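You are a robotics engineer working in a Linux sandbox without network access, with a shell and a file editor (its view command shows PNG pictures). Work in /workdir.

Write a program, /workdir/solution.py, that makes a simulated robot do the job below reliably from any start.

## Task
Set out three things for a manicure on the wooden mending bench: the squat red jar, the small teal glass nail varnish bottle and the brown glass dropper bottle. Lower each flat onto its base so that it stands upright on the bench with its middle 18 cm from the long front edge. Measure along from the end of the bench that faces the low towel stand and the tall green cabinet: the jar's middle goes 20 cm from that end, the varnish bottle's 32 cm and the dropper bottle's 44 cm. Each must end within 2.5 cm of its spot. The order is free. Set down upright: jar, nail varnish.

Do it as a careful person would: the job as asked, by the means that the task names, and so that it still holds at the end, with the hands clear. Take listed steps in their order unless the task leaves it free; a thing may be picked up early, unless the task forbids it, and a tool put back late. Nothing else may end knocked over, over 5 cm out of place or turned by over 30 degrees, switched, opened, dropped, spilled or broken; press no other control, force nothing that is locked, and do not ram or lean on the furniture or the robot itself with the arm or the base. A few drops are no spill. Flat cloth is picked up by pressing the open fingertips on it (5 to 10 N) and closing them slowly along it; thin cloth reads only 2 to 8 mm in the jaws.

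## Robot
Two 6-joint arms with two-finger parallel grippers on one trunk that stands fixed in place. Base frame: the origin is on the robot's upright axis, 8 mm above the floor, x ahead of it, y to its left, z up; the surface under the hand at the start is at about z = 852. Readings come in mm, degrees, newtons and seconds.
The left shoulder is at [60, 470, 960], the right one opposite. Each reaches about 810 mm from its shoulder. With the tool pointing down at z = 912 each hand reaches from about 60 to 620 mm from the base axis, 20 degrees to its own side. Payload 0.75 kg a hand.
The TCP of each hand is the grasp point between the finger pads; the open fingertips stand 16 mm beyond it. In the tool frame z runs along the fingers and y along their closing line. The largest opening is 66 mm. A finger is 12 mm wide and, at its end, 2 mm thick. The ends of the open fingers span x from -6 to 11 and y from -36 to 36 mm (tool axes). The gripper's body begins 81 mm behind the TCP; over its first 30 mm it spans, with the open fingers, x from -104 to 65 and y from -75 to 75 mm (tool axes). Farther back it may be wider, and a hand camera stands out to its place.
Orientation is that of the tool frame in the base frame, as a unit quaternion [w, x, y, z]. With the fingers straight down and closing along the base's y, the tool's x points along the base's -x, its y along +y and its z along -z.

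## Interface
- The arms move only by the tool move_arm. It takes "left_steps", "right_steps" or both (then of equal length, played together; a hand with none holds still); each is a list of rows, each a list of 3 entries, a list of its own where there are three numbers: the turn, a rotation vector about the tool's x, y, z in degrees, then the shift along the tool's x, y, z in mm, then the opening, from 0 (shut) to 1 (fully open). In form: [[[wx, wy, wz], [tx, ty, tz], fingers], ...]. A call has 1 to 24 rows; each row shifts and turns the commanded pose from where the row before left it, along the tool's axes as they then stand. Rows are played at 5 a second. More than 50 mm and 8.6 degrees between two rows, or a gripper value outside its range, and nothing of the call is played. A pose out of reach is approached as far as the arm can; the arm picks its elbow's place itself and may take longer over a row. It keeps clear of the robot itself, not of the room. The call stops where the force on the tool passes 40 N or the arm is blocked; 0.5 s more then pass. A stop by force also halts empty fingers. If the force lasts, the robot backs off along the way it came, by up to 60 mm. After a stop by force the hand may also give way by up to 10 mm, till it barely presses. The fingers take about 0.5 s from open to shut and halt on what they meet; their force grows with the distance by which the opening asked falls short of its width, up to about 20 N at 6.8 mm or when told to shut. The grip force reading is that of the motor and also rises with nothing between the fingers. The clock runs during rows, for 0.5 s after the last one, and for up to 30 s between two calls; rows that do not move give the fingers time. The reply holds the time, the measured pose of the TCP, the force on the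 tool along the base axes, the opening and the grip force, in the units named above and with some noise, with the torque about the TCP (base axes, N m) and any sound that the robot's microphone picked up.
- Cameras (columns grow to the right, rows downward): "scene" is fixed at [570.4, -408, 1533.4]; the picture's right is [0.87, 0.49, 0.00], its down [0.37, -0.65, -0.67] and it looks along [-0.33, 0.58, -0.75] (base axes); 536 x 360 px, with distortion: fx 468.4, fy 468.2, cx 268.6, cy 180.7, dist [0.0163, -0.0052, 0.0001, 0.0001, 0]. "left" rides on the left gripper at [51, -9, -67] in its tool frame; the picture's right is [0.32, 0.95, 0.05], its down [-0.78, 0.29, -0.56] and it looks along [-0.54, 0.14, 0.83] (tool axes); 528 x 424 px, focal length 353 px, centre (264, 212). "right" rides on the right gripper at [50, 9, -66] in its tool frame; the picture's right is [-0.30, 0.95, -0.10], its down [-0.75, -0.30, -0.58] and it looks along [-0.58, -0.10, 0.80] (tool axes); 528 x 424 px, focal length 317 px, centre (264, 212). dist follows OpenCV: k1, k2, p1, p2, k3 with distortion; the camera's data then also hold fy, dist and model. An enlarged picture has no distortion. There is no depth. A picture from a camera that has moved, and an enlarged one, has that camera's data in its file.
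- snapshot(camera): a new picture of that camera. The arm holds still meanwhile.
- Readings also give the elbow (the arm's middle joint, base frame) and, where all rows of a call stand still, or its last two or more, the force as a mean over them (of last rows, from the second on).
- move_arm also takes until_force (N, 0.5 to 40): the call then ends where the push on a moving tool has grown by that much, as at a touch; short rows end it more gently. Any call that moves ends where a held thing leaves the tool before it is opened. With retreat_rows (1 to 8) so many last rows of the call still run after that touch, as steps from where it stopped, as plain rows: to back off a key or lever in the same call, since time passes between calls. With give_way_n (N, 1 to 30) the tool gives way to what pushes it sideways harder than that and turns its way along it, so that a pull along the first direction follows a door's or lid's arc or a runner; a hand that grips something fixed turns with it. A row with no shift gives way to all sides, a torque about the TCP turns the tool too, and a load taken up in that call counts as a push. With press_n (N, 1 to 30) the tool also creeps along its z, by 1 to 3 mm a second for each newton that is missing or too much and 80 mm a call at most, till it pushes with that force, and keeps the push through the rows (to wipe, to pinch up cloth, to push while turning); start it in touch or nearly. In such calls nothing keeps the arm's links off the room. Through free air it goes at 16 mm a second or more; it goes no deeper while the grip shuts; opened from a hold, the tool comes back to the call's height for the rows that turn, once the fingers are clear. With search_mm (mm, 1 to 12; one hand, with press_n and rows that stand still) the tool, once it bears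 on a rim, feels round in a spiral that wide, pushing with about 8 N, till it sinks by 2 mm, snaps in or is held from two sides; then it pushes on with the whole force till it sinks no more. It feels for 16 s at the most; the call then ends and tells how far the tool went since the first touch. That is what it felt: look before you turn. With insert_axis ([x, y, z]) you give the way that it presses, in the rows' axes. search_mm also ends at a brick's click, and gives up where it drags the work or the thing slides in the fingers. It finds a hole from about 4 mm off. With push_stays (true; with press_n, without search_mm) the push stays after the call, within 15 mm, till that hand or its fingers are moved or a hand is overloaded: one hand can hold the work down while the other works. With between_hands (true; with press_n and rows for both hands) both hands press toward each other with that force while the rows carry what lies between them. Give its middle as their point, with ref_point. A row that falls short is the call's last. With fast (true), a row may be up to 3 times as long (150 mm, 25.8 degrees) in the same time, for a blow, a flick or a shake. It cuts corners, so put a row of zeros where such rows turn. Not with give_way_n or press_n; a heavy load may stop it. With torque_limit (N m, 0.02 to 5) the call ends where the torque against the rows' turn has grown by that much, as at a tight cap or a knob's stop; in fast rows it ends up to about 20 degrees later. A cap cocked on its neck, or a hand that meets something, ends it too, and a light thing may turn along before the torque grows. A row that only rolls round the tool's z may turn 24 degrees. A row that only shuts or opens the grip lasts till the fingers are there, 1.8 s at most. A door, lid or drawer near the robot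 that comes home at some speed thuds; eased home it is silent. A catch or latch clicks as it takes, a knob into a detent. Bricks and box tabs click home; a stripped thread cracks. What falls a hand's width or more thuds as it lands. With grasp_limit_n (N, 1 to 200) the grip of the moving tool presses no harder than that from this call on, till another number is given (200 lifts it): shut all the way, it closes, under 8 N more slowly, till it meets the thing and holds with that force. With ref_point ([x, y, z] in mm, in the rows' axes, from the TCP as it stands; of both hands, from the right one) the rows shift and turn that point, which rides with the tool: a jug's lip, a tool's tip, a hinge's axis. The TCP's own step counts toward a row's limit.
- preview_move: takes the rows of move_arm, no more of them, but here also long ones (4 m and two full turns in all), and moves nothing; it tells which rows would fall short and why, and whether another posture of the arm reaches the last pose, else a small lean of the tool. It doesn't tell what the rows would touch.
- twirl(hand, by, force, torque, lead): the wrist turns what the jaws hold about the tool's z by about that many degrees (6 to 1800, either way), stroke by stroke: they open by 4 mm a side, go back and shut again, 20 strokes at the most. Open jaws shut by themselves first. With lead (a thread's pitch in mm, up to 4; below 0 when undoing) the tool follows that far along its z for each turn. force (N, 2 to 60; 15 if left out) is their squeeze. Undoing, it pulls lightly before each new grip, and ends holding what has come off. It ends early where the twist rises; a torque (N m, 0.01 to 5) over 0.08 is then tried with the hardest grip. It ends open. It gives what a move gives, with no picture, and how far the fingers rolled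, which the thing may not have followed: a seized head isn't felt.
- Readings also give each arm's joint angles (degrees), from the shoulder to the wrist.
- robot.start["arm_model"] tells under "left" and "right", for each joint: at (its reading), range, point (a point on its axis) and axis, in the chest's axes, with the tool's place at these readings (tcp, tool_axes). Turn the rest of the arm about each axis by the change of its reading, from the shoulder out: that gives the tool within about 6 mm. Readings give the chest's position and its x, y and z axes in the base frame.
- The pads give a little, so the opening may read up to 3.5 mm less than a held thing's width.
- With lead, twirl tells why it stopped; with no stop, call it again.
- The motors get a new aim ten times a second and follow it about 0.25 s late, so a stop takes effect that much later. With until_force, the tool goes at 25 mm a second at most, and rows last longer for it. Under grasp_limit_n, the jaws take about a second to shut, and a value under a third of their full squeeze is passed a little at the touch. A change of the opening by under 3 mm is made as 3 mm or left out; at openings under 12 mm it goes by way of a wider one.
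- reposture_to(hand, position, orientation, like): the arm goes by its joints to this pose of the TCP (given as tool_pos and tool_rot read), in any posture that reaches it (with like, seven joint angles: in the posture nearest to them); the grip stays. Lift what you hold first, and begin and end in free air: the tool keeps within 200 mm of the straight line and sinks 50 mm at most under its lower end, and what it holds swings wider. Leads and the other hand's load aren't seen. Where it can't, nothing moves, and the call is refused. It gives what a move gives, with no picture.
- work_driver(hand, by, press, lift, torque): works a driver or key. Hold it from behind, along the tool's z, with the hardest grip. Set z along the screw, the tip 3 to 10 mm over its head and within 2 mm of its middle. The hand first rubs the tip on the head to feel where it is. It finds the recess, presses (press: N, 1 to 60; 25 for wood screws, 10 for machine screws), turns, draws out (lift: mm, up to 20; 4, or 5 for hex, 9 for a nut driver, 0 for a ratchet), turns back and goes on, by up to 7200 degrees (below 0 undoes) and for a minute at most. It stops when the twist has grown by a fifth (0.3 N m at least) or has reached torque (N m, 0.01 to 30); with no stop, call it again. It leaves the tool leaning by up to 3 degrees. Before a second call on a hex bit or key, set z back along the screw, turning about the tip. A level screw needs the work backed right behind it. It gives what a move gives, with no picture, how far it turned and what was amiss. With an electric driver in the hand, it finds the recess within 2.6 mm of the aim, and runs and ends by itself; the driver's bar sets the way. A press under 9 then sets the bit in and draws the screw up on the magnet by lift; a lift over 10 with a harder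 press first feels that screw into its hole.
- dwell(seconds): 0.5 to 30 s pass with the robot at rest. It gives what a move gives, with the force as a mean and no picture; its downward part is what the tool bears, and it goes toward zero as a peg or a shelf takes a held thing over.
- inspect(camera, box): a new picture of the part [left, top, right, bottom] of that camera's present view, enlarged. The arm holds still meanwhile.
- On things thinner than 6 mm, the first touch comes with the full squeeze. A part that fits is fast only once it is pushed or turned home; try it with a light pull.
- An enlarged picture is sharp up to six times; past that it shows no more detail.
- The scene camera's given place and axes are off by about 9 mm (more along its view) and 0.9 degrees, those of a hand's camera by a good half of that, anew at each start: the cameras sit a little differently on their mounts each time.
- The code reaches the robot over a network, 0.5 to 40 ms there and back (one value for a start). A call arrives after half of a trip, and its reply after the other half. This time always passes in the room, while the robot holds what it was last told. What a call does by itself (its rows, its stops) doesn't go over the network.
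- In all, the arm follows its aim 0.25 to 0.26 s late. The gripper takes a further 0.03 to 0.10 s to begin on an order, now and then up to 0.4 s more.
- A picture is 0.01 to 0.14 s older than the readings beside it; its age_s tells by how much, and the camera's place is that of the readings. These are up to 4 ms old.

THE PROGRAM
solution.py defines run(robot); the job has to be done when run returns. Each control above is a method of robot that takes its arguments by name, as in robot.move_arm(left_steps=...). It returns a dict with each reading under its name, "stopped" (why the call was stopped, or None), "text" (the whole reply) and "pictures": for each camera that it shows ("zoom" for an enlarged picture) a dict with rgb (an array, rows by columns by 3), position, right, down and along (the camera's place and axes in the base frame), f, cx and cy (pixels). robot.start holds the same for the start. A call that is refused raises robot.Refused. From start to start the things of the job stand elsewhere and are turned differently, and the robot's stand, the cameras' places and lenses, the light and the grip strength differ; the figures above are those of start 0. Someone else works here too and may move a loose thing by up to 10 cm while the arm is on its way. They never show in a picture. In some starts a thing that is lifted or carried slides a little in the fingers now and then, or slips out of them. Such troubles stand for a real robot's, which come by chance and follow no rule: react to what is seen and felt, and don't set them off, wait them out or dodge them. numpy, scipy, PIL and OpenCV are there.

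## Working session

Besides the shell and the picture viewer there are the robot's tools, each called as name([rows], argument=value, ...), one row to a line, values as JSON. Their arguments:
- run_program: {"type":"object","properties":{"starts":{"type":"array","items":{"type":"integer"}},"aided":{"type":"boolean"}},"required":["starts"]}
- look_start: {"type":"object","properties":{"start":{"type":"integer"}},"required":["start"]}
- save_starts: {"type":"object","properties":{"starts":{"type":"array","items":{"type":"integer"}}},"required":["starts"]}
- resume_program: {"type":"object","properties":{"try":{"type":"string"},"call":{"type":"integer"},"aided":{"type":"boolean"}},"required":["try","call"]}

Start 0 reads:
time: 0.0
left_tool_pos: [313.7, 165.2, 1054.5]
left_tool_rot: [-0.004, 0.0, 1.0, 0.006]
left_contact_force: [0.1, -0.3, -0.2]
left_torque: [-0.02, 0.0, -0.01]
left_gripper_width: 65.9
left_finger_force: 0.0
left_joint angles: [50.2, 7.8, 0.0, 81.2, 0.0, 91.8, 50.2]
left_elbow: [124.0, 393.0, 1248.9]
right_tool_pos: [336.6, -107.3, 1023.2]
right_tool_rot: [-0.004, 0.0, 1.0, -0.006]
right_contact_force: [-0.6, 0.6, 0.0]
right_torque: [0.0, 0.05, 0.02]
right_gripper_width: 65.9
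right_finger_force: 0.0
right_joint angles: [52.7, 20.1, 0.0, 69.6, 0.0, 91.1, 52.6]
right_elbow: [155.9, -343.9, 1221.1]
chest position: [0.0, 0.0, 960.0]
chest axes: [[1.0, 0.0, 0.0], [0.0, 1.0, 0.0], [0.0, 0.0, 1.0]]
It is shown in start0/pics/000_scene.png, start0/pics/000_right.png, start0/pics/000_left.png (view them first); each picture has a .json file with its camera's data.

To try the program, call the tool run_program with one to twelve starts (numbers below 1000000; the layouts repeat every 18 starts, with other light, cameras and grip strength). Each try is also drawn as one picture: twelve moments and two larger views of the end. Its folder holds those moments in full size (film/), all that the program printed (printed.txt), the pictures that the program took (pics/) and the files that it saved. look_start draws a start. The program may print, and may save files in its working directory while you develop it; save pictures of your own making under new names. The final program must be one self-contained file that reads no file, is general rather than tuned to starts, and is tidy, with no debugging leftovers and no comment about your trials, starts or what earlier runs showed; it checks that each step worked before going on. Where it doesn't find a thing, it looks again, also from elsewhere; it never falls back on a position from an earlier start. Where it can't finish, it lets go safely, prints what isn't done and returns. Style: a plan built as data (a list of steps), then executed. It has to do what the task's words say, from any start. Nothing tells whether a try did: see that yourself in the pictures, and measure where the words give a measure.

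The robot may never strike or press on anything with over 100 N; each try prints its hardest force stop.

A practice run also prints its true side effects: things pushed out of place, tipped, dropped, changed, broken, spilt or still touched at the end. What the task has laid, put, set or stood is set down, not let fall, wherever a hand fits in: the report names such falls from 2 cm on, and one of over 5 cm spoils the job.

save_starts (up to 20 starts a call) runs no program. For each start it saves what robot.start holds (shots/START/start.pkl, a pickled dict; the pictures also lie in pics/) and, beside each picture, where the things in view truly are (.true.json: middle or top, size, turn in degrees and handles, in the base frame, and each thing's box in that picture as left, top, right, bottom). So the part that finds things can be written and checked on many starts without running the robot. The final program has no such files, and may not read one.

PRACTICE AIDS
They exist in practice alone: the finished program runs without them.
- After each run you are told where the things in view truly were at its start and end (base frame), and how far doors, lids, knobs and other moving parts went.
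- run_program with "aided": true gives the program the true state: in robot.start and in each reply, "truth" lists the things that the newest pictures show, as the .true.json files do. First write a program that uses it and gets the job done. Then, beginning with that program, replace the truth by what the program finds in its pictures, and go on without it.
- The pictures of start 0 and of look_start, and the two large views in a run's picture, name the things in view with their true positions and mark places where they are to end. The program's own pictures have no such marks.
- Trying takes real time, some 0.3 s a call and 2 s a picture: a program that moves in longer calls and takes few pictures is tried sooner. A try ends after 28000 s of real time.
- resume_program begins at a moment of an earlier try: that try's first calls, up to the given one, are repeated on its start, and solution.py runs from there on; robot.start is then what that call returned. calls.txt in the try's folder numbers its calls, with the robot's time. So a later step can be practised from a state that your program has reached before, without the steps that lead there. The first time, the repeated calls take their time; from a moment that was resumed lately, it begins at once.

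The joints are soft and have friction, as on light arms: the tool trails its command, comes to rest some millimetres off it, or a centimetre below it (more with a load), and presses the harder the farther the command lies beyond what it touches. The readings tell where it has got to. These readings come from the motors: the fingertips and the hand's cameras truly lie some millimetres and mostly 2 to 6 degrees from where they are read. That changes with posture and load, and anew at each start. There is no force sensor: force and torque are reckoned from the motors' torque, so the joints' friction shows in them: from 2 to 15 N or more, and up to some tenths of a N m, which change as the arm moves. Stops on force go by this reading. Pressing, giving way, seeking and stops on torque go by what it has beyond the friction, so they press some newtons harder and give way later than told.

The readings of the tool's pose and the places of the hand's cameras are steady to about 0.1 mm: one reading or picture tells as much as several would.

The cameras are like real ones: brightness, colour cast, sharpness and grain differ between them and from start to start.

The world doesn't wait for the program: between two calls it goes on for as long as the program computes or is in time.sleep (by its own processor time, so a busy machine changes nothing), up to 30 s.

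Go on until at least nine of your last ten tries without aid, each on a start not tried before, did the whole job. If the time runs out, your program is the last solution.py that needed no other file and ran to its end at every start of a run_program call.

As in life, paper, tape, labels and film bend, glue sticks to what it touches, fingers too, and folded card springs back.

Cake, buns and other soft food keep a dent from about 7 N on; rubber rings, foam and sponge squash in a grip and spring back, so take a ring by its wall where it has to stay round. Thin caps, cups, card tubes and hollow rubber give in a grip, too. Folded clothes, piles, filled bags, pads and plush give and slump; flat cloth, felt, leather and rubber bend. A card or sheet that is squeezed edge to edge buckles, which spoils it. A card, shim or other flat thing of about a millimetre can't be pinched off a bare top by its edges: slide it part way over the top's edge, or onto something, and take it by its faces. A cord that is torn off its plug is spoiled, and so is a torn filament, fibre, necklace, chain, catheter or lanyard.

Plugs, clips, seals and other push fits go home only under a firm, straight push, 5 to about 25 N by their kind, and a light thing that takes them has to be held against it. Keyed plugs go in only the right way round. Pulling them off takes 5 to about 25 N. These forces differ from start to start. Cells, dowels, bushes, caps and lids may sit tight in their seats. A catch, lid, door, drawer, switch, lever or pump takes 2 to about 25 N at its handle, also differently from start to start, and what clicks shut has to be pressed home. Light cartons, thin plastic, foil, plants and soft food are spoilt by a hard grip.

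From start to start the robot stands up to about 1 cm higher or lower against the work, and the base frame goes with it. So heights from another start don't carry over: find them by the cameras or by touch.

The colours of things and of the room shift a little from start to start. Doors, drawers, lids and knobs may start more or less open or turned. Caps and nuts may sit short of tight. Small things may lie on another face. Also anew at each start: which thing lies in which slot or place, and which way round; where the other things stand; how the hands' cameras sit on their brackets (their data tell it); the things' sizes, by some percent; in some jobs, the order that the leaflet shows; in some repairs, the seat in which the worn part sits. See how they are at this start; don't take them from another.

```bash
cd /workdir; ls -laR . | head -50; for f in start0/pics/*.json; do echo $f; cat $f; echo; done; nproc; free -g; python3 -c "import cv2, scipy, numpy; print(cv2.__version__, scipy.__version__, numpy.__version__)"; pip list 2>/dev/null
```

```text
.:
total 16
drwxr-xr-x  4 agent agent 4096 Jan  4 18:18 .
drwxr-xr-x 22 root  root  4096 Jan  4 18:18 ..
drwxr-xr-x  2 agent agent 4096 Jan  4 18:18 pics
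drwxr-xr-x  3 agent agent 4096 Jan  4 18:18 start0

./pics:
total 8
drwxr-xr-x 2 agent agent 4096 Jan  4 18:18 .
drwxr-xr-x 4 agent agent 4096 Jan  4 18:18 ..

./start0:
total 12
drwxr-xr-x 3 agent agent 4096 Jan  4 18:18 .
drwxr-xr-x 4 agent agent 4096 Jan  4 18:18 ..
drwxr-xr-x 2 agent agent 4096 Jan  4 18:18 pics

./start0/pics:
total 912
drwxr-xr-x 2 agent agent   4096 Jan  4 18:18 .
drwxr-xr-x 3 agent agent   4096 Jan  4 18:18 ..
-rw-r--r-- 1 agent agent    196 Jan  1  1970 000_left.json
-rw-r--r-- 1 agent agent 349163 Jan  1  1970 000_left.png
-rw-r--r-- 1 agent agent    196 Jan  1  1970 000_right.json
-rw-r--r-- 1 agent agent 308604 Jan  1  1970 000_right.png
-rw-r--r-- 1 agent agent    272 Jan  1  1970 000_scene.json
-rw-r--r-- 1 agent agent 248265 Jan  1  1970 000_scene.png
start0/pics/000_left.json
{"position": [264.6, 155.4, 1122.6], "right": [-0.3214, 0.9462, -0.0386], "down": [0.781, 0.2878, 0.5542], "along": [0.5355, 0.1481, -0.8315], "f": 353.0, "cx": 264.0, "cy": 212.0, "age_s": 0.031}
start0/pics/000_right.json
{"position": [287.2, -97.3, 1088.8], "right": [0.304, 0.9485, 0.0889], "down": [0.7575, -0.2972, 0.5811], "along": [0.5777, -0.1094, -0.8089], "f": 317.1, "cx": 264.0, "cy": 212.0, "age_s": 0.031}
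start0/pics/000_scene.json
{"position": [570.4, -408.0, 1533.4], "right": [0.8692, 0.4944, 0.0], "down": [0.3691, -0.649, -0.6653], "along": [-0.3289, 0.5783, -0.7466], "f": 468.4, "cx": 268.6, "cy": 180.7, "fy": 468.2, "dist": [0.0163, -0.0052, 0.0001, 0.0001, 0], "model": "radial", "age_s": 0.04}
2
               total        used        free      shared  buff/cache   available
Mem:               3           0           3           0           0           3
Swap:              0           0           0
4.12.0 1.16.1 2.3.5
```

View /workdir/start0/pics/000_scene.png

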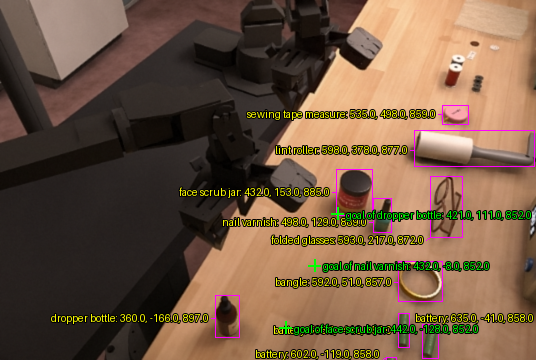

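View /workdir/start0/pics/000_right.png

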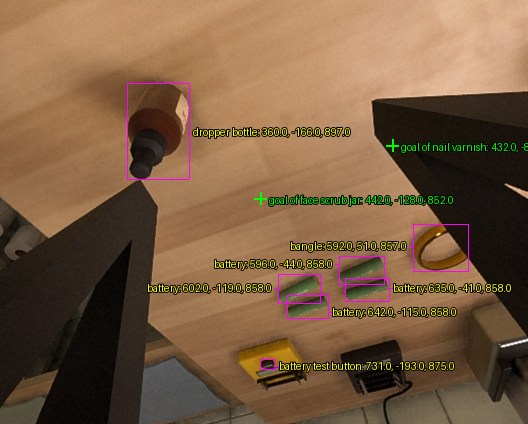

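View /workdir/start0/pics/000_left.png

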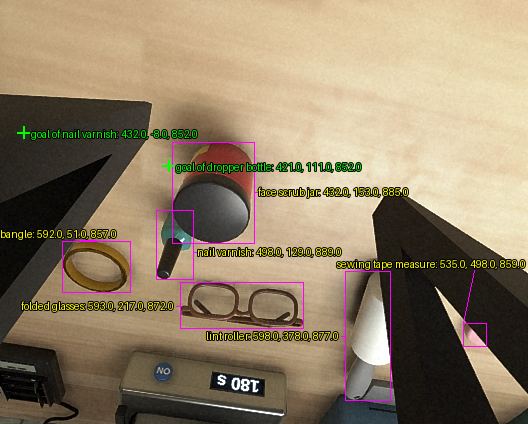

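save_starts(starts=[0,1,2,3,4,5,6,7,8,9,10,11,12,13,14,15,16,17])

```text
shots/0: start.pkl, pics/000_scene.true.json, pics/000_right.true.json, pics/000_left.true.json
shots/1: start.pkl, pics/000_scene.true.json, pics/000_right.true.json, pics/000_left.true.json
shots/2: start.pkl, pics/000_scene.true.json, pics/000_right.true.json, pics/000_left.true.json
shots/3: start.pkl, pics/000_scene.true.json, pics/000_right.true.json, pics/000_left.true.json
shots/4: start.pkl, pics/000_scene.true.json, pics/000_right.true.json, pics/000_left.true.json
shots/5: start.pkl, pics/000_scene.true.json, pics/000_right.true.json, pics/000_left.true.json
shots/6: start.pkl, pics/000_scene.true.json, pics/000_right.true.json, pics/000_left.true.json
shots/7: start.pkl, pics/000_scene.true.json, pics/000_right.true.json, pics/000_left.true.json
shots/8: start.pkl, pics/000_scene.true.json, pics/000_right.true.json, pics/000_left.true.json
shots/9: start.pkl, pics/000_scene.true.json, pics/000_right.true.json, pics/000_left.true.json
shots/10: start.pkl, pics/000_scene.true.json, pics/000_right.true.json, pics/000_left.true.json
shots/11: start.pkl, pics/000_scene.true.json, pics/000_right.true.json, pics/000_left.true.json
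shots/12: start.pkl, pics/000_scene.true.json, pics/000_right.true.json, pics/000_left.true.json
shots/13: start.pkl, pics/000_scene.true.json, pics/000_right.true.json, pics/000_left.true.json
shots/14: start.pkl, pics/000_scene.true.json, pics/000_right.true.json, pics/000_left.true.json
shots/15: start.pkl, pics/000_scene.true.json, pics/000_right.true.json, pics/000_left.true.json
shots/16: start.pkl, pics/000_scene.true.json, pics/000_right.true.json, pics/000_left.true.json
shots/17: start.pkl, pics/000_scene.true.json, pics/000_right.true.json, pics/000_left.true.json
```

```bash
cd /workdir; ls shots/0/pics; cat shots/0/pics/000_scene.true.json; echo; python3 -c "
import pickle
s=pickle.load(open('shots/0/start.pkl','rb'))
for k,v in s.items():
    if k=='pictures':
        for c,p in v.items(): print(c,{a:(b if a!='rgb' else b.shape) for a,b in p.items()})
    else: print(k,v)
"
python3 -c "
import cv2,numpy as np
for cam in ['scene','left','right']:
  for part in range(2):
    ims=[]
    for i in range(9*part,9*part+9):
        im=cv2.imread(f'shots/{i}/pics/000_{cam}.png'); cv2.putText(im,str(i),(5,20),0,0.7,(0,255,255),2); ims.append(im)
    print(set(i.shape for i in ims))
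    cv2.imwrite(f'pics/m_{cam}{part}.png',np.vstack([np.hstack(ims[j*3:j*3+3]) for j in range(3)]))
"
```

```text
000_left.json
000_left.png
000_left.true.json
000_right.json
000_right.png
000_right.true.json
000_scene.json
000_scene.png
000_scene.true.json
{"time_s": 0.0, "things": [{"name": "face scrub jar", "centre": [432.0, 153.0, 885.0], "size": [57.0, 57.0, 67.0], "yaw": 11.0, "tilt": 0, "foot_top_z": [851.0, 918.0], "box": [336, 169, 372, 215]}, {"name": "mending bench", "top": [478.0, 829.0, 852.0], "size": [2200.0, 500.0], "yaw": -85.0}, {"name": "nail varnish", "centre": [498.0, 129.0, 889.0], "size": [27.0, 27.0, 75.0], "yaw": -76.0, "tilt": 0, "foot_top_z": [851.0, 926.0], "box": [373, 198, 391, 232]}, {"name": "dropper bottle", "centre": [360.0, -166.0, 897.0], "size": [32.0, 32.0, 92.0], "yaw": 121.0, "tilt": 0, "foot_top_z": [851.0, 943.0], "box": [215, 295, 239, 337]}, {"name": "battery", "centre": [596.0, -44.0, 858.0], "size": [50.0, 13.0, 13.0], "yaw": -75.0, "tilt": 0, "foot_top_z": [851.0, 864.0], "box": [398, 313, 409, 347]}, {"name": "battery", "centre": [602.0, -119.0, 858.0], "size": [50.0, 13.0, 13.0], "yaw": -70.0, "tilt": 0, "foot_top_z": [851.0, 864.0], "box": [386, 357, 396, 362]}, {"name": "folded glasses", "centre": [593.0, 217.0, 872.0], "size": [138.0, 50.0, 41.0], "yaw": -80.0, "tilt": 0, "foot_top_z": [851.0, 893.0], "box": [430, 176, 462, 237]}, {"name": "bangle", "centre": [592.0, 51.0, 857.0], "size": [68.0, 65.0, 12.0], "yaw": 148.0, "tilt": 0, "foot_top_z": [851.0, 863.0], "box": [398, 261, 442, 301]}, {"name": "battery", "centre": [635.0, -41.0, 858.0], "size": [50.0, 13.0, 13.0], "yaw": -85.0, "tilt": 0, "foot_top_z": [851.0, 864.0], "box": [422, 324, 438, 358]}, {"name": "battery", "centre": [642.0, -115.0, 858.0], "size": [50.0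, 13.0, 13.0], "yaw": -80.0, "tilt": 0, "foot_top_z": [851.0, 864.0]}, {"name": "lint roller", "centre": [598.0, 378.0, 877.0], "size": [217.0, 51.0, 51.0], "yaw": -165.0, "tilt": 0, "foot_top_z": [851.0, 903.0], "handles": [[653.0, 393.0, 877.0]], "box": [414, 130, 534, 166]}, {"name": "battery test button", "centre": [731.0, -193.0, 875.0], "handles": [[731.0, -193.0, 877.0]], "moves": "slides", "axis": [0.0, 0.0, -1.0], "now": -0.0, "shut_open": [0.0, 3.0]}, {"name": "sewing tape measure", "centre": [535.0, 498.0, 859.0], "size": [62.0, 52.0, 15.0], "yaw": -115.0, "tilt": 0, "foot_top_z": [851.0, 866.0], "box": [442, 105, 468, 124]}]}
stopped None
text time: 0.0
left_tool_pos: [313.7, 165.2, 1054.5]
left_tool_rot: [-0.004, 0.0, 1.0, 0.006]
left_contact_force: [0.1, -0.3, -0.2]
left_torque: [-0.02, 0.0, -0.01]
left_gripper_width: 65.9
left_finger_force: 0.0
left_joint angles: [50.2, 7.8, 0.0, 81.2, 0.0, 91.8, 50.2]
left_elbow: [124.0, 393.0, 1248.9]
right_tool_pos: [336.6, -107.3, 1023.2]
right_tool_rot: [-0.004, 0.0, 1.0, -0.006]
right_contact_force: [-0.6, 0.6, 0.0]
right_torque: [0.0, 0.05, 0.02]
right_gripper_width: 65.9
right_finger_force: 0.0
right_joint angles: [52.7, 20.1, 0.0, 69.6, 0.0, 91.1, 52.6]
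right_elbow: [155.9, -343.9, 1221.1]
chest position: [0.0, 0.0, 960.0]
chest axes: [[1.0, 0.0, 0.0], [0.0, 1.0, 0.0], [0.0, 0.0, 1.0]]
time 0.0
left_tool_pos [313.7, 165.2, 1054.5]
left_tool_rot [-0.004, 0.0, 1.0, 0.006]
left_contact_force [0.1, -0.3, -0.2]
left_torque [-0.02, 0.0, -0.01]
left_gripper_width 65.9
left_finger_force 0.0
left_joint angles [50.2, 7.8, 0.0, 81.2, 0.0, 91.8, 50.2]
left_elbow [124.0, 393.0, 1248.9]
right_tool_pos [336.6, -107.3, 1023.2]
right_tool_rot [-0.004, 0.0, 1.0, -0.006]
right_contact_force [-0.6, 0.6, 0.0]
right_torque [0.0, 0.05, 0.02]
right_gripper_width 65.9
right_finger_force 0.0
right_joint angles [52.7, 20.1, 0.0, 69.6, 0.0, 91.1, 52.6]
right_elbow [155.9, -343.9, 1221.1]
chest position [0.0, 0.0, 960.0]
chest axes [[1.0, 0.0, 0.0], [0.0, 1.0, 0.0], [0.0, 0.0, 1.0]]
scene {'position': array([ 570.4, -408. , 1533.4]), 'right': array([0.8692, 0.4944, 0.    ]), 'down': array([ 0.3691, -0.649 , -0.6653]), 'along': array([-0.3289,  0.5783, -0.7466]), 'f': 468.4, 'cx': 268.6, 'cy': 180.7, 'fy': 468.2, 'dist': array([ 0.0163, -0.0052,  0.0001,  0.0001,  0.    ]), 'model': 'radial', 'age_s': 0.04, 'rgb': (360, 536, 3)}
right {'position': array([ 287.2,  -97.3, 1088.8]), 'right': array([0.304 , 0.9485, 0.0889]), 'down': array([ 0.7575, -0.2972,  0.5811]), 'along': array([ 0.5777, -0.1094, -0.8089]), 'f': 317.1, 'cx': 264.0, 'cy': 212.0, 'age_s': 0.031, 'rgb': (424, 528, 3)}
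left {'position': array([ 264.6,  155.4, 1122.6]), 'right': array([-0.3214,  0.9462, -0.0386]), 'down': array([0.781 , 0.2878, 0.5542]), 'along': array([ 0.5355,  0.1481, -0.8315]), 'f': 353.0, 'cx': 264.0, 'cy': 212.0, 'age_s': 0.031, 'rgb': (424, 528, 3)}
arm_model {'left': {'at': [50.24, 7.78, 0.0, 81.23, 0.0, 91.84, 50.17], 'range': [[-175.0, 175.0], [-104.0, 70.0], [0.0, 0.0], [2.0, 178.0], [-175.0, 175.0], [-105.0, 126.0], [-175.0, 175.0]], 'point': [[60.0, 470.0, -48.0], [60.0, 470.0, 0.0], [60.0, 470.0, 0.0], [123.7, 393.4, 289.2], [251.6, 239.7, 292.6], [315.5, 162.8, 294.3], [314.5, 164.0, 189.6]], 'axis': [[0.0, 0.0, -1.0], [0.7688, 0.6395, 0.0], [0.0, 0.0, 0.0], [0.7688, 0.6395, 0.0], [-0.6394, 0.7687, -0.0172], [0.7688, 0.6395, 0.0001], [0.0096, -0.0116, 0.9999]], 'slides': [False, False, False, False, False, False, False], 'tcp': [313.7, 165.1, 94.6], 'tool_axes': [[-1.0, 0.0004, 0.0088], [0.0005, 0.9999, 0.0116], [-0.0088, 0.0116, -0.9999]]}, 'right': {'at': [52.67, 20.1, 0.0, 69.62, 0.0, 91.12, 52.59], 'range': [[-175.0, 175.0], [-104.0, 70.0], [0.0, 0.0], [2.0, 178.0], [-175.0, 175.0], [-105.0, 126.0], [-175.0, 175.0]], 'point': [[60.0, -470.0, -48.1], [60.0, -470.0, 0.0], [60.0, -470.0, 0.0], [156.4, -343.6, 261.3], [277.7, -184.5, 262.2], [338.4, -105.0, 262.7], [337.4, -106.2, 158.0]], 'axis': [[0.0, 0.0, 1.0], [-0.7951, 0.6064, 0.0], [0.0, 0.0, 0.0], [-0.7951, 0.6064, 0.0], [0.6064, 0.7951, 0.0049], [-0.7951, 0.6064, -0.0001], [-0.0088, -0.0117, -0.9999]], 'slides': [False, False, False, False, False, False, False], 'tcp': [336.7, -107.3, 63.0], 'tool_axes': [[-1.0, -0.0006, 0.008], [-0.0007, 0.9999, -0.0117], [-0.008, -0.0117, -0.9999]]}}
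{(360, 536, 3)}
{(360, 536, 3)}
{(424, 528, 3)}
{(424, 528, 3)}
{(424, 528, 3)}
{(424, 528, 3)}
```

View /workdir/pics/m_scene0.png

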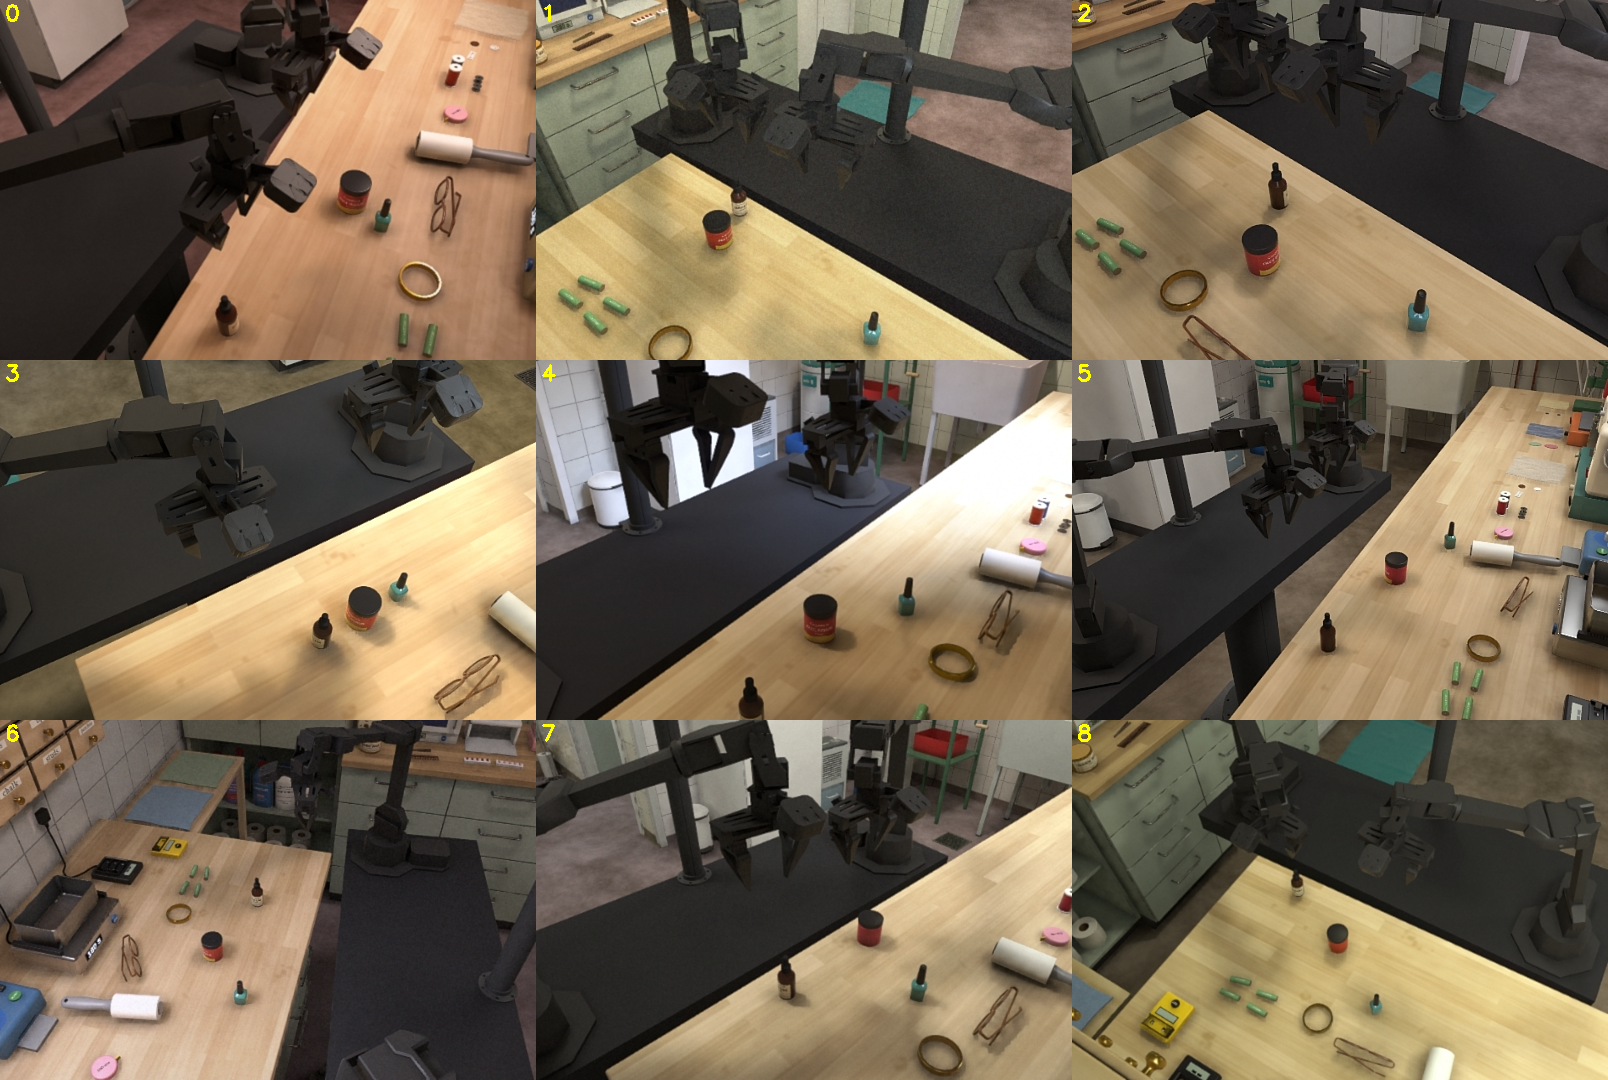

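View /workdir/pics/m_scene1.png

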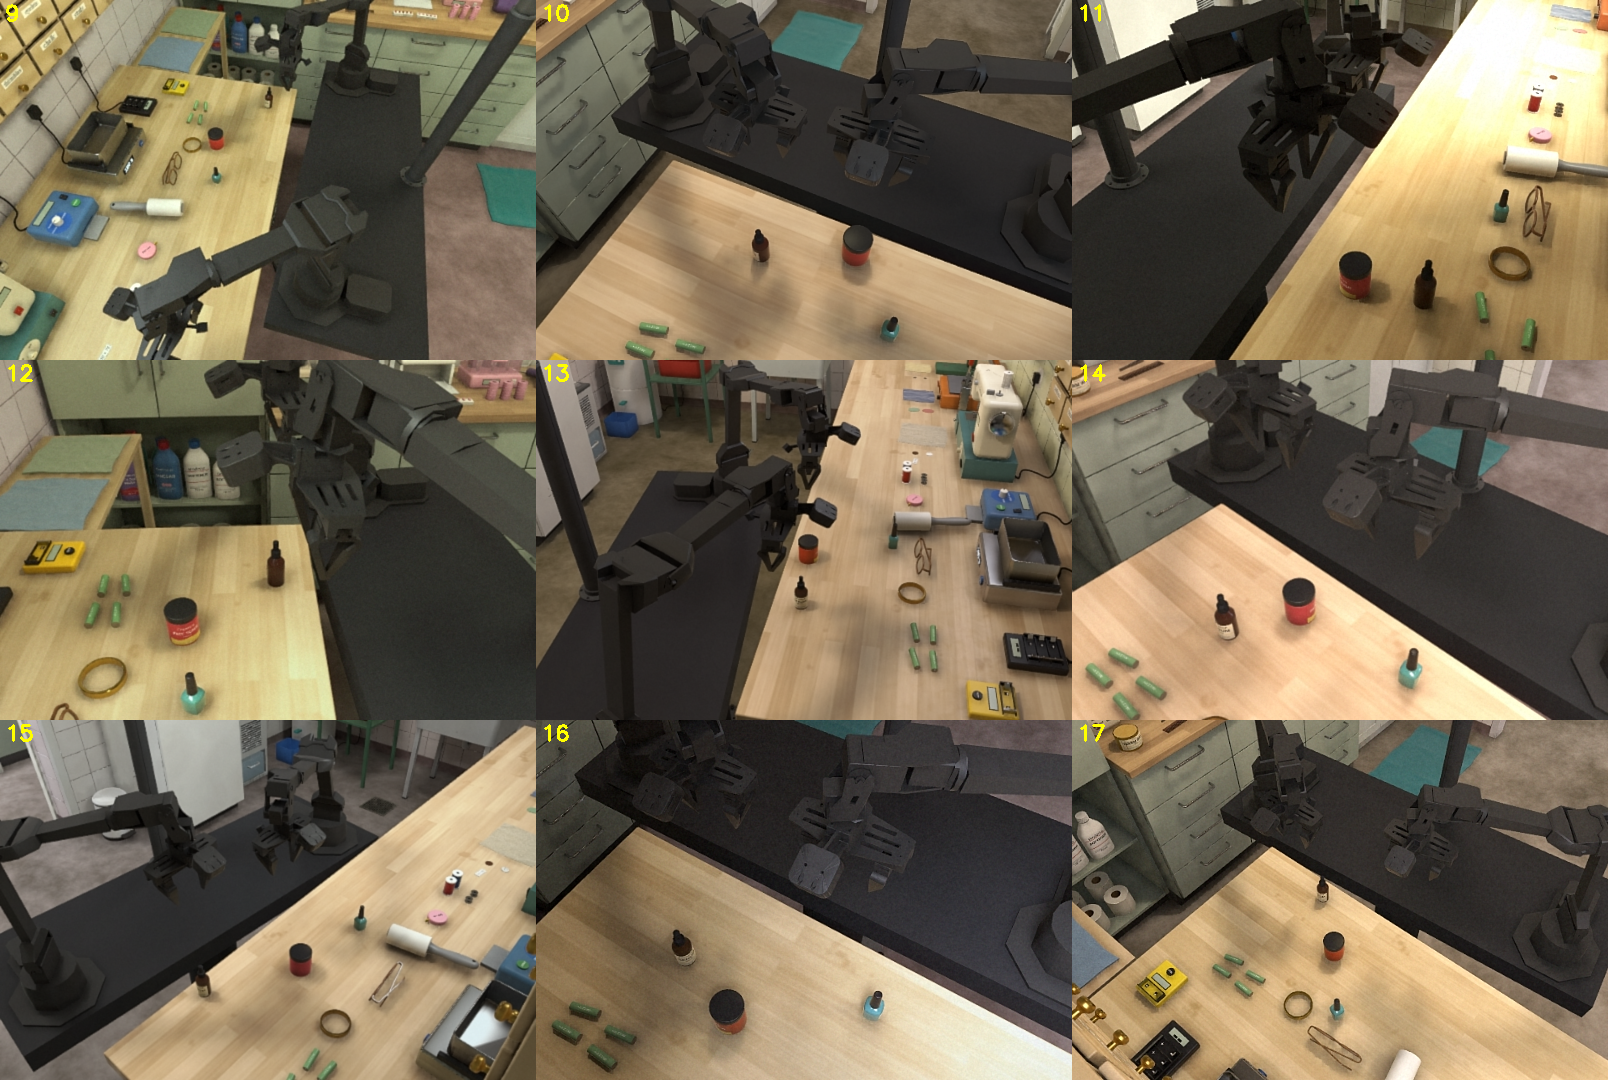

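View /workdir/pics/m_right0.png

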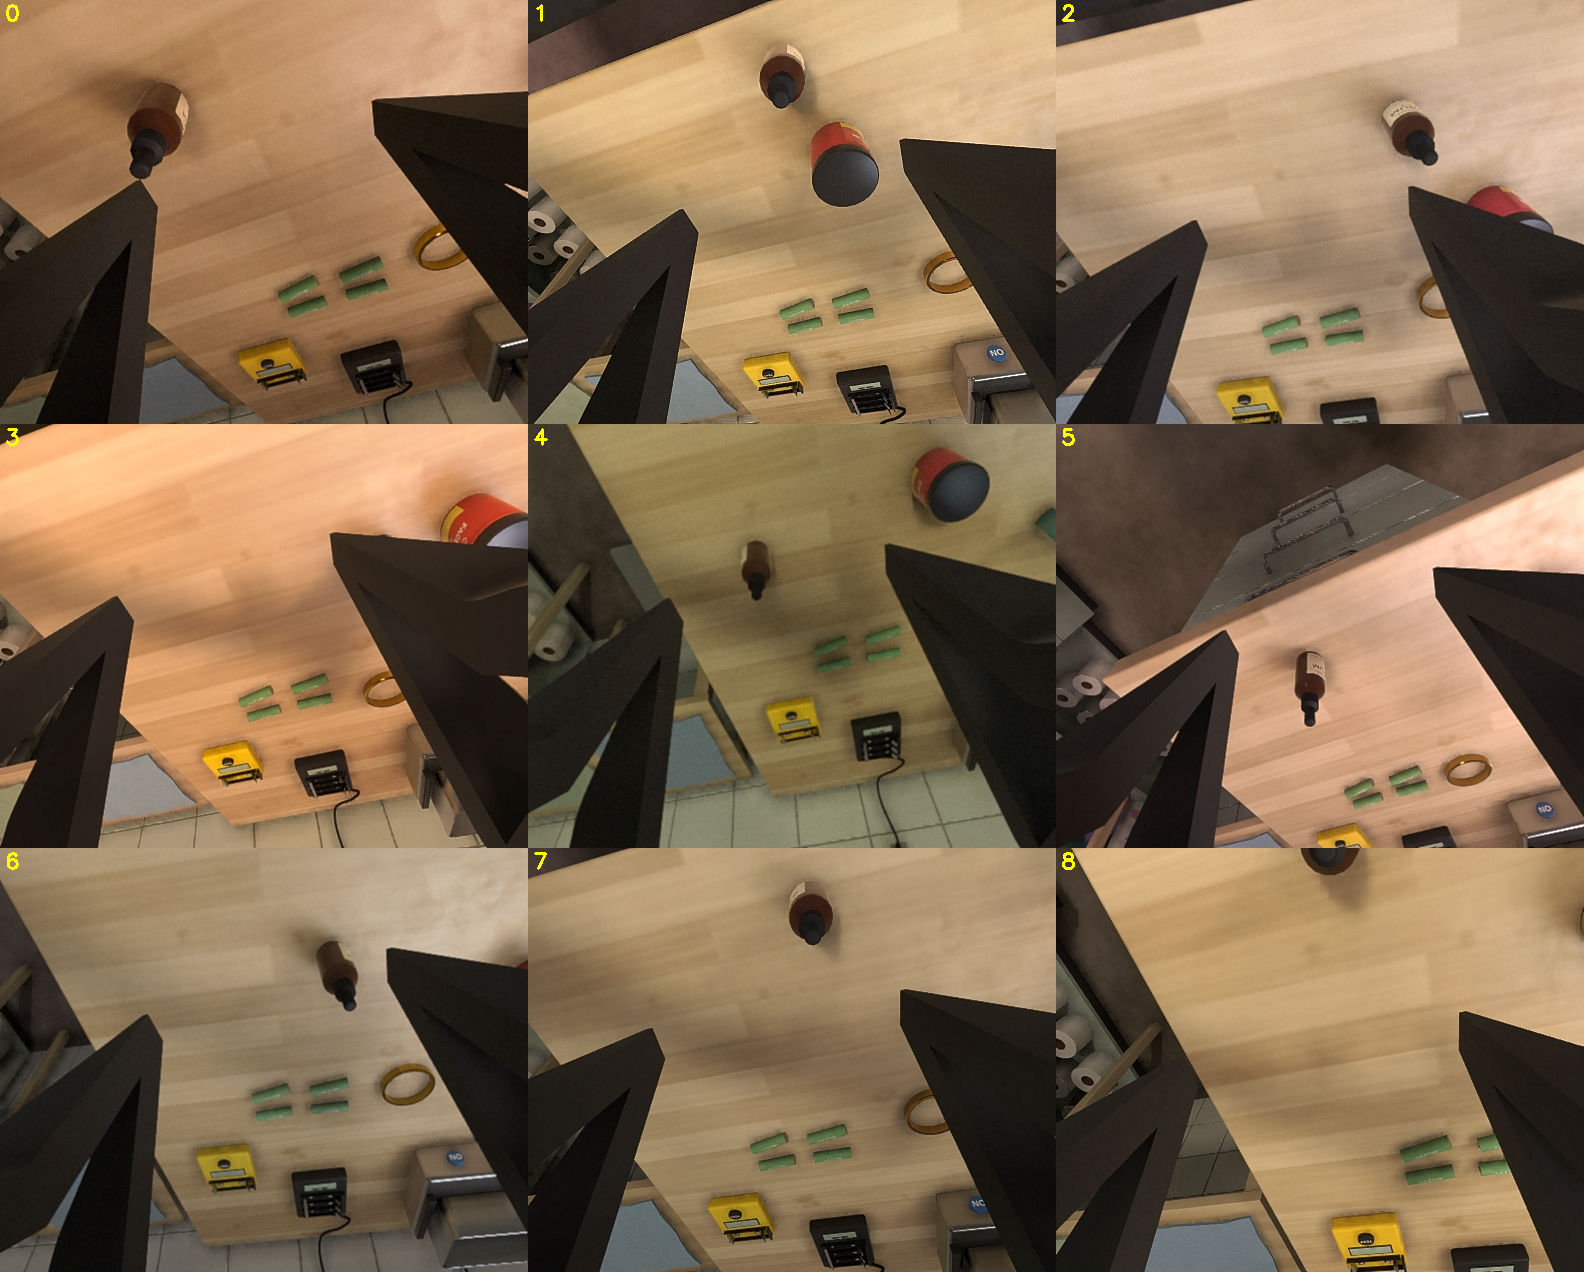

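View /workdir/pics/m_left0.png

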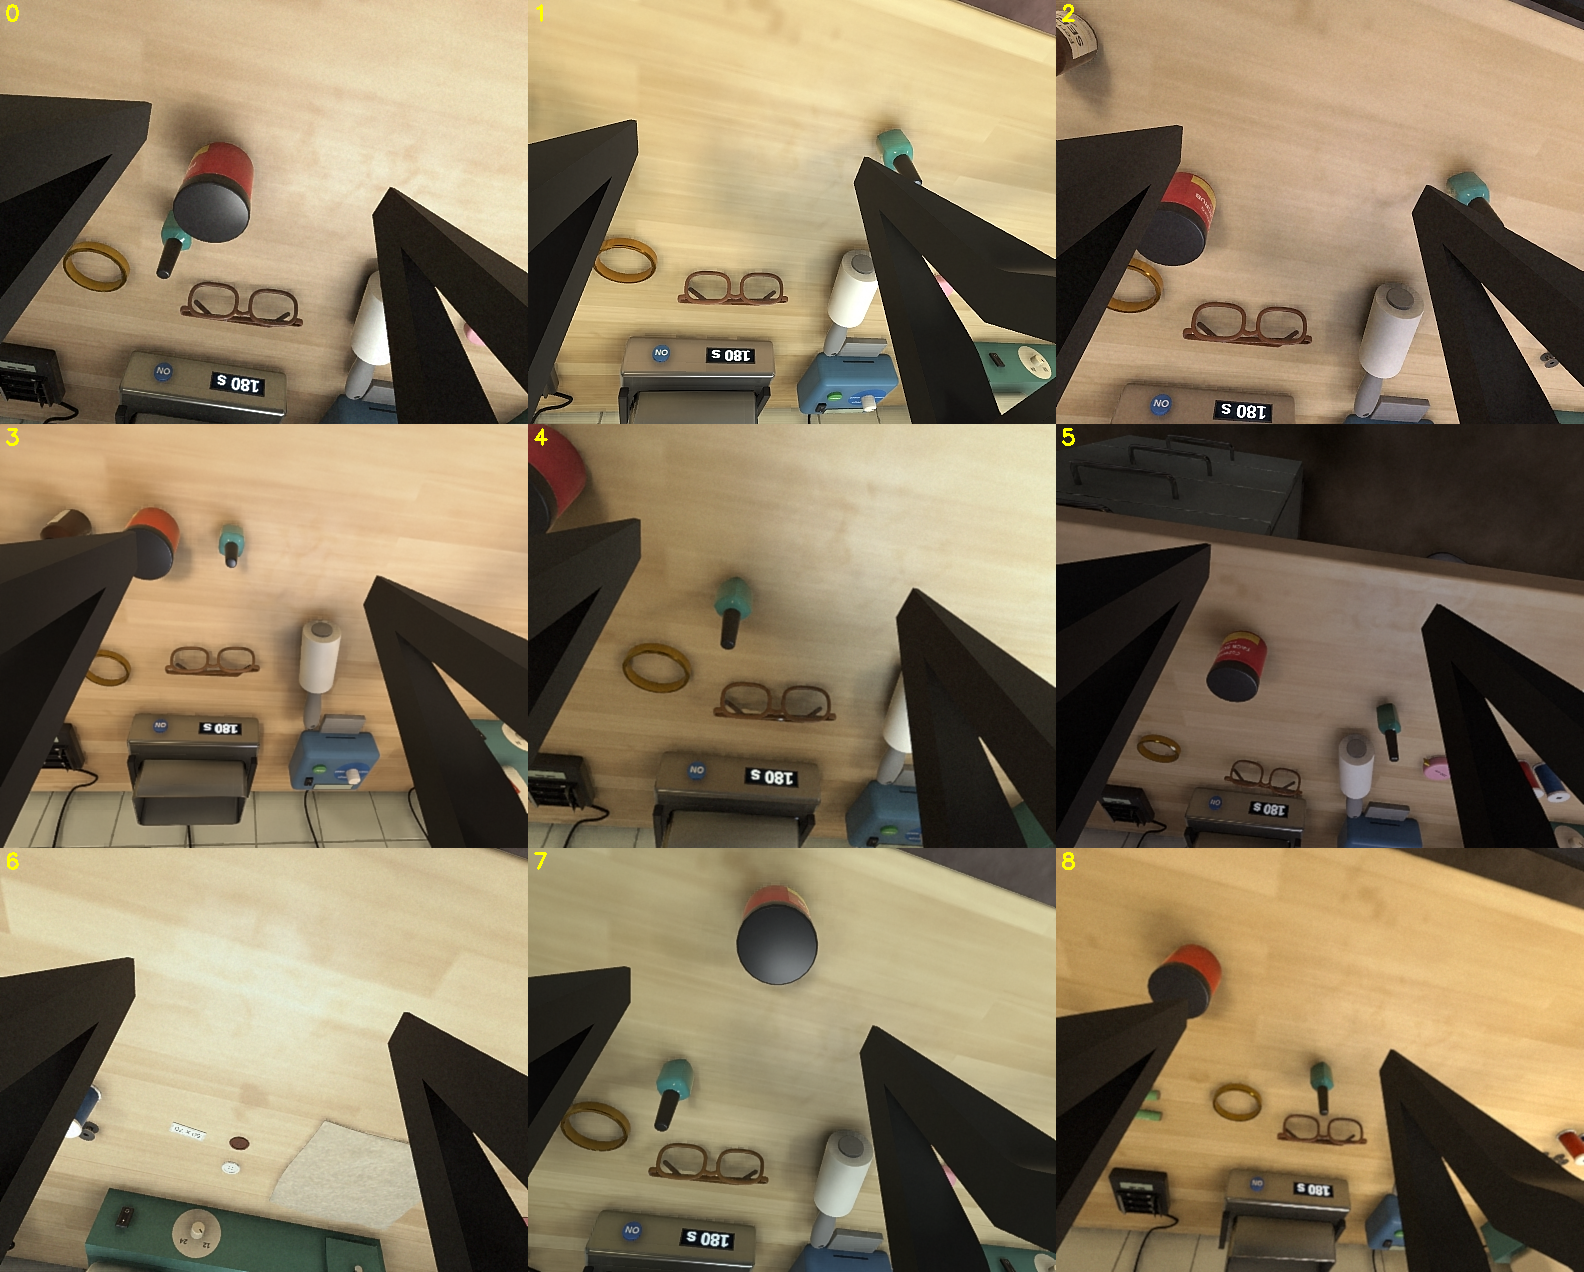

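```bash
cd /workdir; cat > truth.py <<'E'
import json,pickle,numpy as np,glob
def truth(i):
    T={}
    for c in ['scene','left','right']:
        for t in json.load(open(f'shots/{i}/pics/000_{c}.true.json'))['things']:
            T.setdefault(t['name'],t)
    return T
def corner(b):
    a=np.radians(b['yaw']); u=np.array([np.cos(a),np.sin(a)])
    if u[1]<0:u=-u
    n=np.array([u[1],-u[0]])
    return np.array(b['top'][:2])-u*b['size'][0]/2-n*b['size'][1]/2,u,n
if __name__=='__main__':
  for i in range(18):
    T=truth(i); s=pickle.load(open(f'shots/{i}/start.pkl','rb'))
    b=T.get('mending bench')
    print(i,b and (b['top'],b['size'],b['yaw'],corner(b)[0].round()), 'L',s['left_tool_pos'],'R',s['right_tool_pos'])
    for n in ['face scrub jar','nail varnish','dropper bottle']:
        t=T.get(n); print('    ',n,t and (t['centre'],t['size'],t['yaw'],t['tilt']))
    p=s['pictures']; print('     cam',p['scene']['position'],p['scene']['f'],p['scene'].get('dist'),p['left']['f'],p['right']['f'],p['left'].get('dist'))
E
python3 truth.py
```

```text
0 ([478.0, 829.0, 852.0], [2200.0, 500.0], -85.0, array([ 325., -289.])) L [313.7, 165.2, 1054.5] R [336.6, -107.3, 1023.2]
     face scrub jar ([432.0, 153.0, 885.0], [57.0, 57.0, 67.0], 11.0, 0)
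     nail varnish ([498.0, 129.0, 889.0], [27.0, 27.0, 75.0], -76.0, 0)
     dropper bottle ([360.0, -166.0, 897.0], [32.0, 32.0, 92.0], 121.0, 0)
     cam [ 570.4 -408.  1533.4] 468.4 [ 0.0163 -0.0052  0.0001  0.0001  0.    ] 353.0 317.1 None
1 None L [274.5, 94.3, 1080.1] R [268.5, -110.8, 1080.3]
     face scrub jar ([351.0, -90.0, 899.0], [53.0, 53.0, 62.0], -176.0, 0)
     nail varnish ([357.0, 248.0, 903.0], [27.0, 27.0, 70.0], -60.0, 0)
     dropper bottle ([268.0, -113.0, 914.0], [32.0, 32.0, 92.0], 160.0, 0)
     cam [ 722.2  382.  1530.1] 447.7 [ 0.0042  0.0003 -0.0017  0.001   0.    ] 351.3 312.8 None
2 None L [268.4, 111.8, 1076.4] R [271.6, -102.6, 1076.3]
     face scrub jar ([410.0, 60.0, 895.0], [53.0, 53.0, 62.0], -165.0, 0)
     nail varnish ([336.0, 298.0, 899.0], [29.0, 29.0, 70.0], 125.0, 0)
     dropper bottle ([302.0, -25.0, 909.0], [32.0, 32.0, 92.0], -106.0, 0)
     cam [ 708.7  493.7 1465.2] 483.4 [-0.0349  0.0159  0.0009 -0.0002  0.    ] 365.3 328.7 None
3 None L [281.0, 216.6, 1149.8] R [283.7, -60.1, 1067.7]
     face scrub jar ([394.0, 137.0, 885.0], [55.0, 55.0, 64.0], 13.0, 0)
     nail varnish ([387.0, 221.0, 888.0], [28.0, 28.0, 69.0], -2.0, 0)
     dropper bottle ([399.0, 54.0, 899.0], [32.0, 32.0, 92.0], -7.0, 0)
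     cam [ 672.1 -181.2 1601.1] 487.5 [-0.0189  0.0034 -0.0002  0.0004  0.    ] 322.9 317.6 None
4 ([517.0, 757.0, 858.0], [2200.0, 500.0], -90.0, array([ 267., -343.])) L [278.7, 82.2, 1070.9] R [273.7, -225.6, 1153.9]
     face scrub jar ([353.0, -61.0, 890.0], [54.0, 54.0, 63.0], 33.0, 0)
     nail varnish ([436.0, 76.0, 893.0], [27.0, 27.0, 70.0], -136.0, 0)
     dropper bottle ([395.0, -263.0, 904.0], [32.0, 32.0, 92.0], 14.0, 0)
     cam [ 699.1 -548.  1389.3] 487.5 [-0.0166 -0.0004  0.0001 -0.0007  0.    ] 383.4 347.2 None
5 ([579.0, 698.0, 853.0], [2200.0, 500.0], -83.0, array([ 465., -424.])) L [272.1, 102.9, 1067.8] R [307.3, -176.1, 1067.6]
     face scrub jar ([479.0, 40.0, 885.0], [55.0, 55.0, 64.0], -58.0, 0)
     nail varnish ([538.0, 242.0, 891.0], [28.0, 28.0, 76.0], -138.0, 0)
     dropper bottle ([466.0, -237.0, 899.0], [32.0, 32.0, 92.0], 180.0, 0)
     cam [ 893.7 -847.5 1598.3] 492.3 [ 0.0048 -0.013   0.0006  0.0002  0.    ] 312.5 312.0 None
6 ([618.0, 693.0, 861.0], [2200.0, 500.0], -95.0, array([ 273., -381.])) L [359.2, 680.0, 1061.2] R [284.7, -210.5, 1129.3]
     face scrub jar ([479.0, 33.0, 892.0], [52.0, 52.0, 60.0], 136.0, 0)
     nail varnish ([384.0, 153.0, 895.0], [29.0, 29.0, 67.0], -89.0, 0)
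     dropper bottle ([406.0, -166.0, 907.0], [32.0, 32.0, 92.0], 167.0, 0)
     cam [ 208.3  784.5 1786.2] 487.5 [ 0.0112 -0.0065  0.0008  0.0011  0.    ] 359.0 374.8 None
7 None L [266.0, 116.7, 1072.5] R [270.3, -104.5, 1112.4]
     face scrub jar ([290.0, 134.0, 891.0], [51.0, 51.0, 60.0], -158.0, 0)
     nail varnish ([454.0, 83.0, 900.0], [27.0, 27.0, 77.0], 119.0, 0)
     dropper bottle ([294.0, -89.0, 907.0], [32.0, 32.0, 92.0], -7.0, 0)
     cam [ 719.1 -408.9 1445.5] 429.9 [ 0.0069 -0.0113 -0.0014 -0.0005  0.    ] 358.3 363.5 None
8 None L [270.9, 104.9, 1096.1] R [314.6, -162.8, 1065.1]
     face scrub jar ([362.0, 14.0, 883.0], [52.0, 52.0, 61.0], 13.0, 0)
     nail varnish ([463.0, 174.0, 892.0], [26.0, 26.0, 77.0], 50.0, 0)
     dropper bottle ([278.0, -160.0, 899.0], [32.0, 32.0, 92.0], 107.0, 0)
     cam [ 869.7  352.4 1886.6] 487.5 [-0.0302  0.0123 -0.0001 -0.0003  0.    ] 305.1 371.3 None
9 ([499.0, 837.0, 860.0], [2200.0, 500.0], -87.0, array([ 307., -275.])) L [319.6, 726.9, 1060.9] R [276.4, -88.8, 1074.6]
     face scrub jar ([489.0, 62.0, 892.0], [55.0, 55.0, 64.0], 68.0, 0)
     nail varnish ([437.0, 212.0, 894.0], [29.0, 29.0, 67.0], 167.0, 0)
     dropper bottle ([358.0, -191.0, 906.0], [32.0, 32.0, 92.0], 126.0, 0)
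     cam [ 157.6  823.1 1754.8] 329.1 [ 0.0138 -0.0138  0.001   0.      0.    ] 303.7 376.4 None
10 None L [265.0, 118.4, 1072.7] R [281.0, -71.5, 1072.8]
     face scrub jar ([289.0, 114.0, 890.0], [56.0, 56.0, 65.0], -44.0, 0)
     nail varnish ([409.0, 223.0, 892.0], [29.0, 29.0, 70.0], -179.0, 0)
     dropper bottle ([369.0, -48.0, 903.0], [32.0, 32.0, 92.0], 25.0, 0)
     cam [ 700.2  196.8 1613.6] 434.4 [-0.0523  0.0153  0.0013 -0.0001  0.    ] 346.3 323.2 None
11 ([544.0, 801.0, 851.0], [2200.0, 500.0], -90.0, array([ 294., -299.])) L [270.1, 106.7, 1061.4] R [306.8, -176.9, 1109.0]
     face scrub jar ([350.0, -93.0, 881.0], [51.0, 51.0, 59.0], -42.0, 0)
     nail varnish ([533.0, 161.0, 884.0], [26.0, 26.0, 67.0], -167.0, 0)
     dropper bottle ([458.0, -77.0, 897.0], [32.0, 32.0, 92.0], -160.0, 0)
     cam [ 547.9 -569.2 1474.6] 502.2 [-0.0477 -0.0153  0.0025  0.0002  0.    ] 311.6 324.6 None
12 None L [269.1, 110.8, 1110.3] R [262.3, -124.4, 1128.2]
     face scrub jar ([441.0, -25.0, 897.0], [51.0, 51.0, 60.0], -161.0, 0)
     nail varnish ([424.0, 112.0, 901.0], [28.0, 28.0, 67.0], -33.0, 0)
     dropper bottle ([279.0, -135.0, 914.0], [32.0, 32.0, 92.0], 1.0, 0)
     cam [ 362.4  538.  1437.3] 482.6 [-0.0046 -0.0178 -0.0004 -0.0003  0.    ] 352.7 344.2 None
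13 ([634.0, 774.0, 850.0], [2200.0, 500.0], -96.0, array([ 270., -294.])) L [317.4, 159.5, 1093.7] R [271.3, -102.8, 1063.5]
     face scrub jar ([317.0, 145.0, 882.0], [54.0, 54.0, 63.0], 105.0, 0)
     nail varnish ([545.0, 213.0, 889.0], [27.0, 27.0, 77.0], 178.0, 0)
     dropper bottle ([313.0, -32.0, 896.0], [32.0, 32.0, 92.0], -8.0, 0)
     cam [ 385.6 -899.4 1707.6] 507.3 [-0.0532  0.0109 -0.0008 -0.0018  0.    ] 358.6 322.4 None
14 None L [266.2, 116.1, 1072.0] R [273.3, -98.3, 1115.2]
     face scrub jar ([324.0, -13.0, 891.0], [53.0, 53.0, 61.0], -134.0, 0)
     nail varnish ([312.0, 194.0, 898.0], [30.0, 30.0, 75.0], -173.0, 0)
     dropper bottle ([425.0, -74.0, 906.0], [32.0, 32.0, 92.0], 95.0, 0)
     cam [ 677.3  360.9 1504.4] 487.5 [-0.0414  0.0159  0.0014  0.0001  0.    ] 347.2 351.3 None
15 ([490.0, 695.0, 853.0], [2200.0, 500.0], -85.0, array([ 337., -423.])) L [286.3, 46.7, 1065.7] R [287.4, -207.8, 1115.9]
     face scrub jar ([421.0, -17.0, 885.0], [55.0, 55.0, 64.0], -157.0, 0)
     nail varnish ([427.0, 198.0, 890.0], [28.0, 28.0, 75.0], -104.0, 0)
     dropper bottle ([318.0, -227.0, 899.0], [32.0, 32.0, 92.0], 6.0, 0)
     cam [ 957.4 -581.5 1746.2] 487.5 [-0.0043 -0.0006 -0.0012 -0.0002  0.    ] 312.0 333.1 None
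16 None L [266.2, 116.2, 1068.5] R [272.2, -100.7, 1067.5]
     face scrub jar ([466.0, 39.0, 887.0], [53.0, 53.0, 61.0], 62.0, 0)
     nail varnish ([341.0, 223.0, 894.0], [29.0, 29.0, 76.0], -79.0, 0)
     dropper bottle ([417.0, -86.0, 902.0], [32.0, 32.0, 92.0], 157.0, 0)
     cam [ 654.2  259.7 1621. ] 497.3 [-0.0343  0.016  -0.0005  0.001   0.    ] 304.1 354.8 None
17 None L [262.3, 125.2, 1112.6] R [306.5, -178.4, 1070.0]
     face scrub jar ([415.0, 16.0, 888.0], [52.0, 52.0, 61.0], -78.0, 0)
     nail varnish ([545.0, 114.0, 895.0], [29.0, 29.0, 76.0], 156.0, 0)
     dropper bottle ([291.0, -108.0, 903.0], [32.0, 32.0, 92.0], 85.0, 0)
     cam [ 895.7  361.6 1892. ] 468.4 [ 0.004   0.0102 -0.0015 -0.0006  0.    ] 364.6 347.1 None
```

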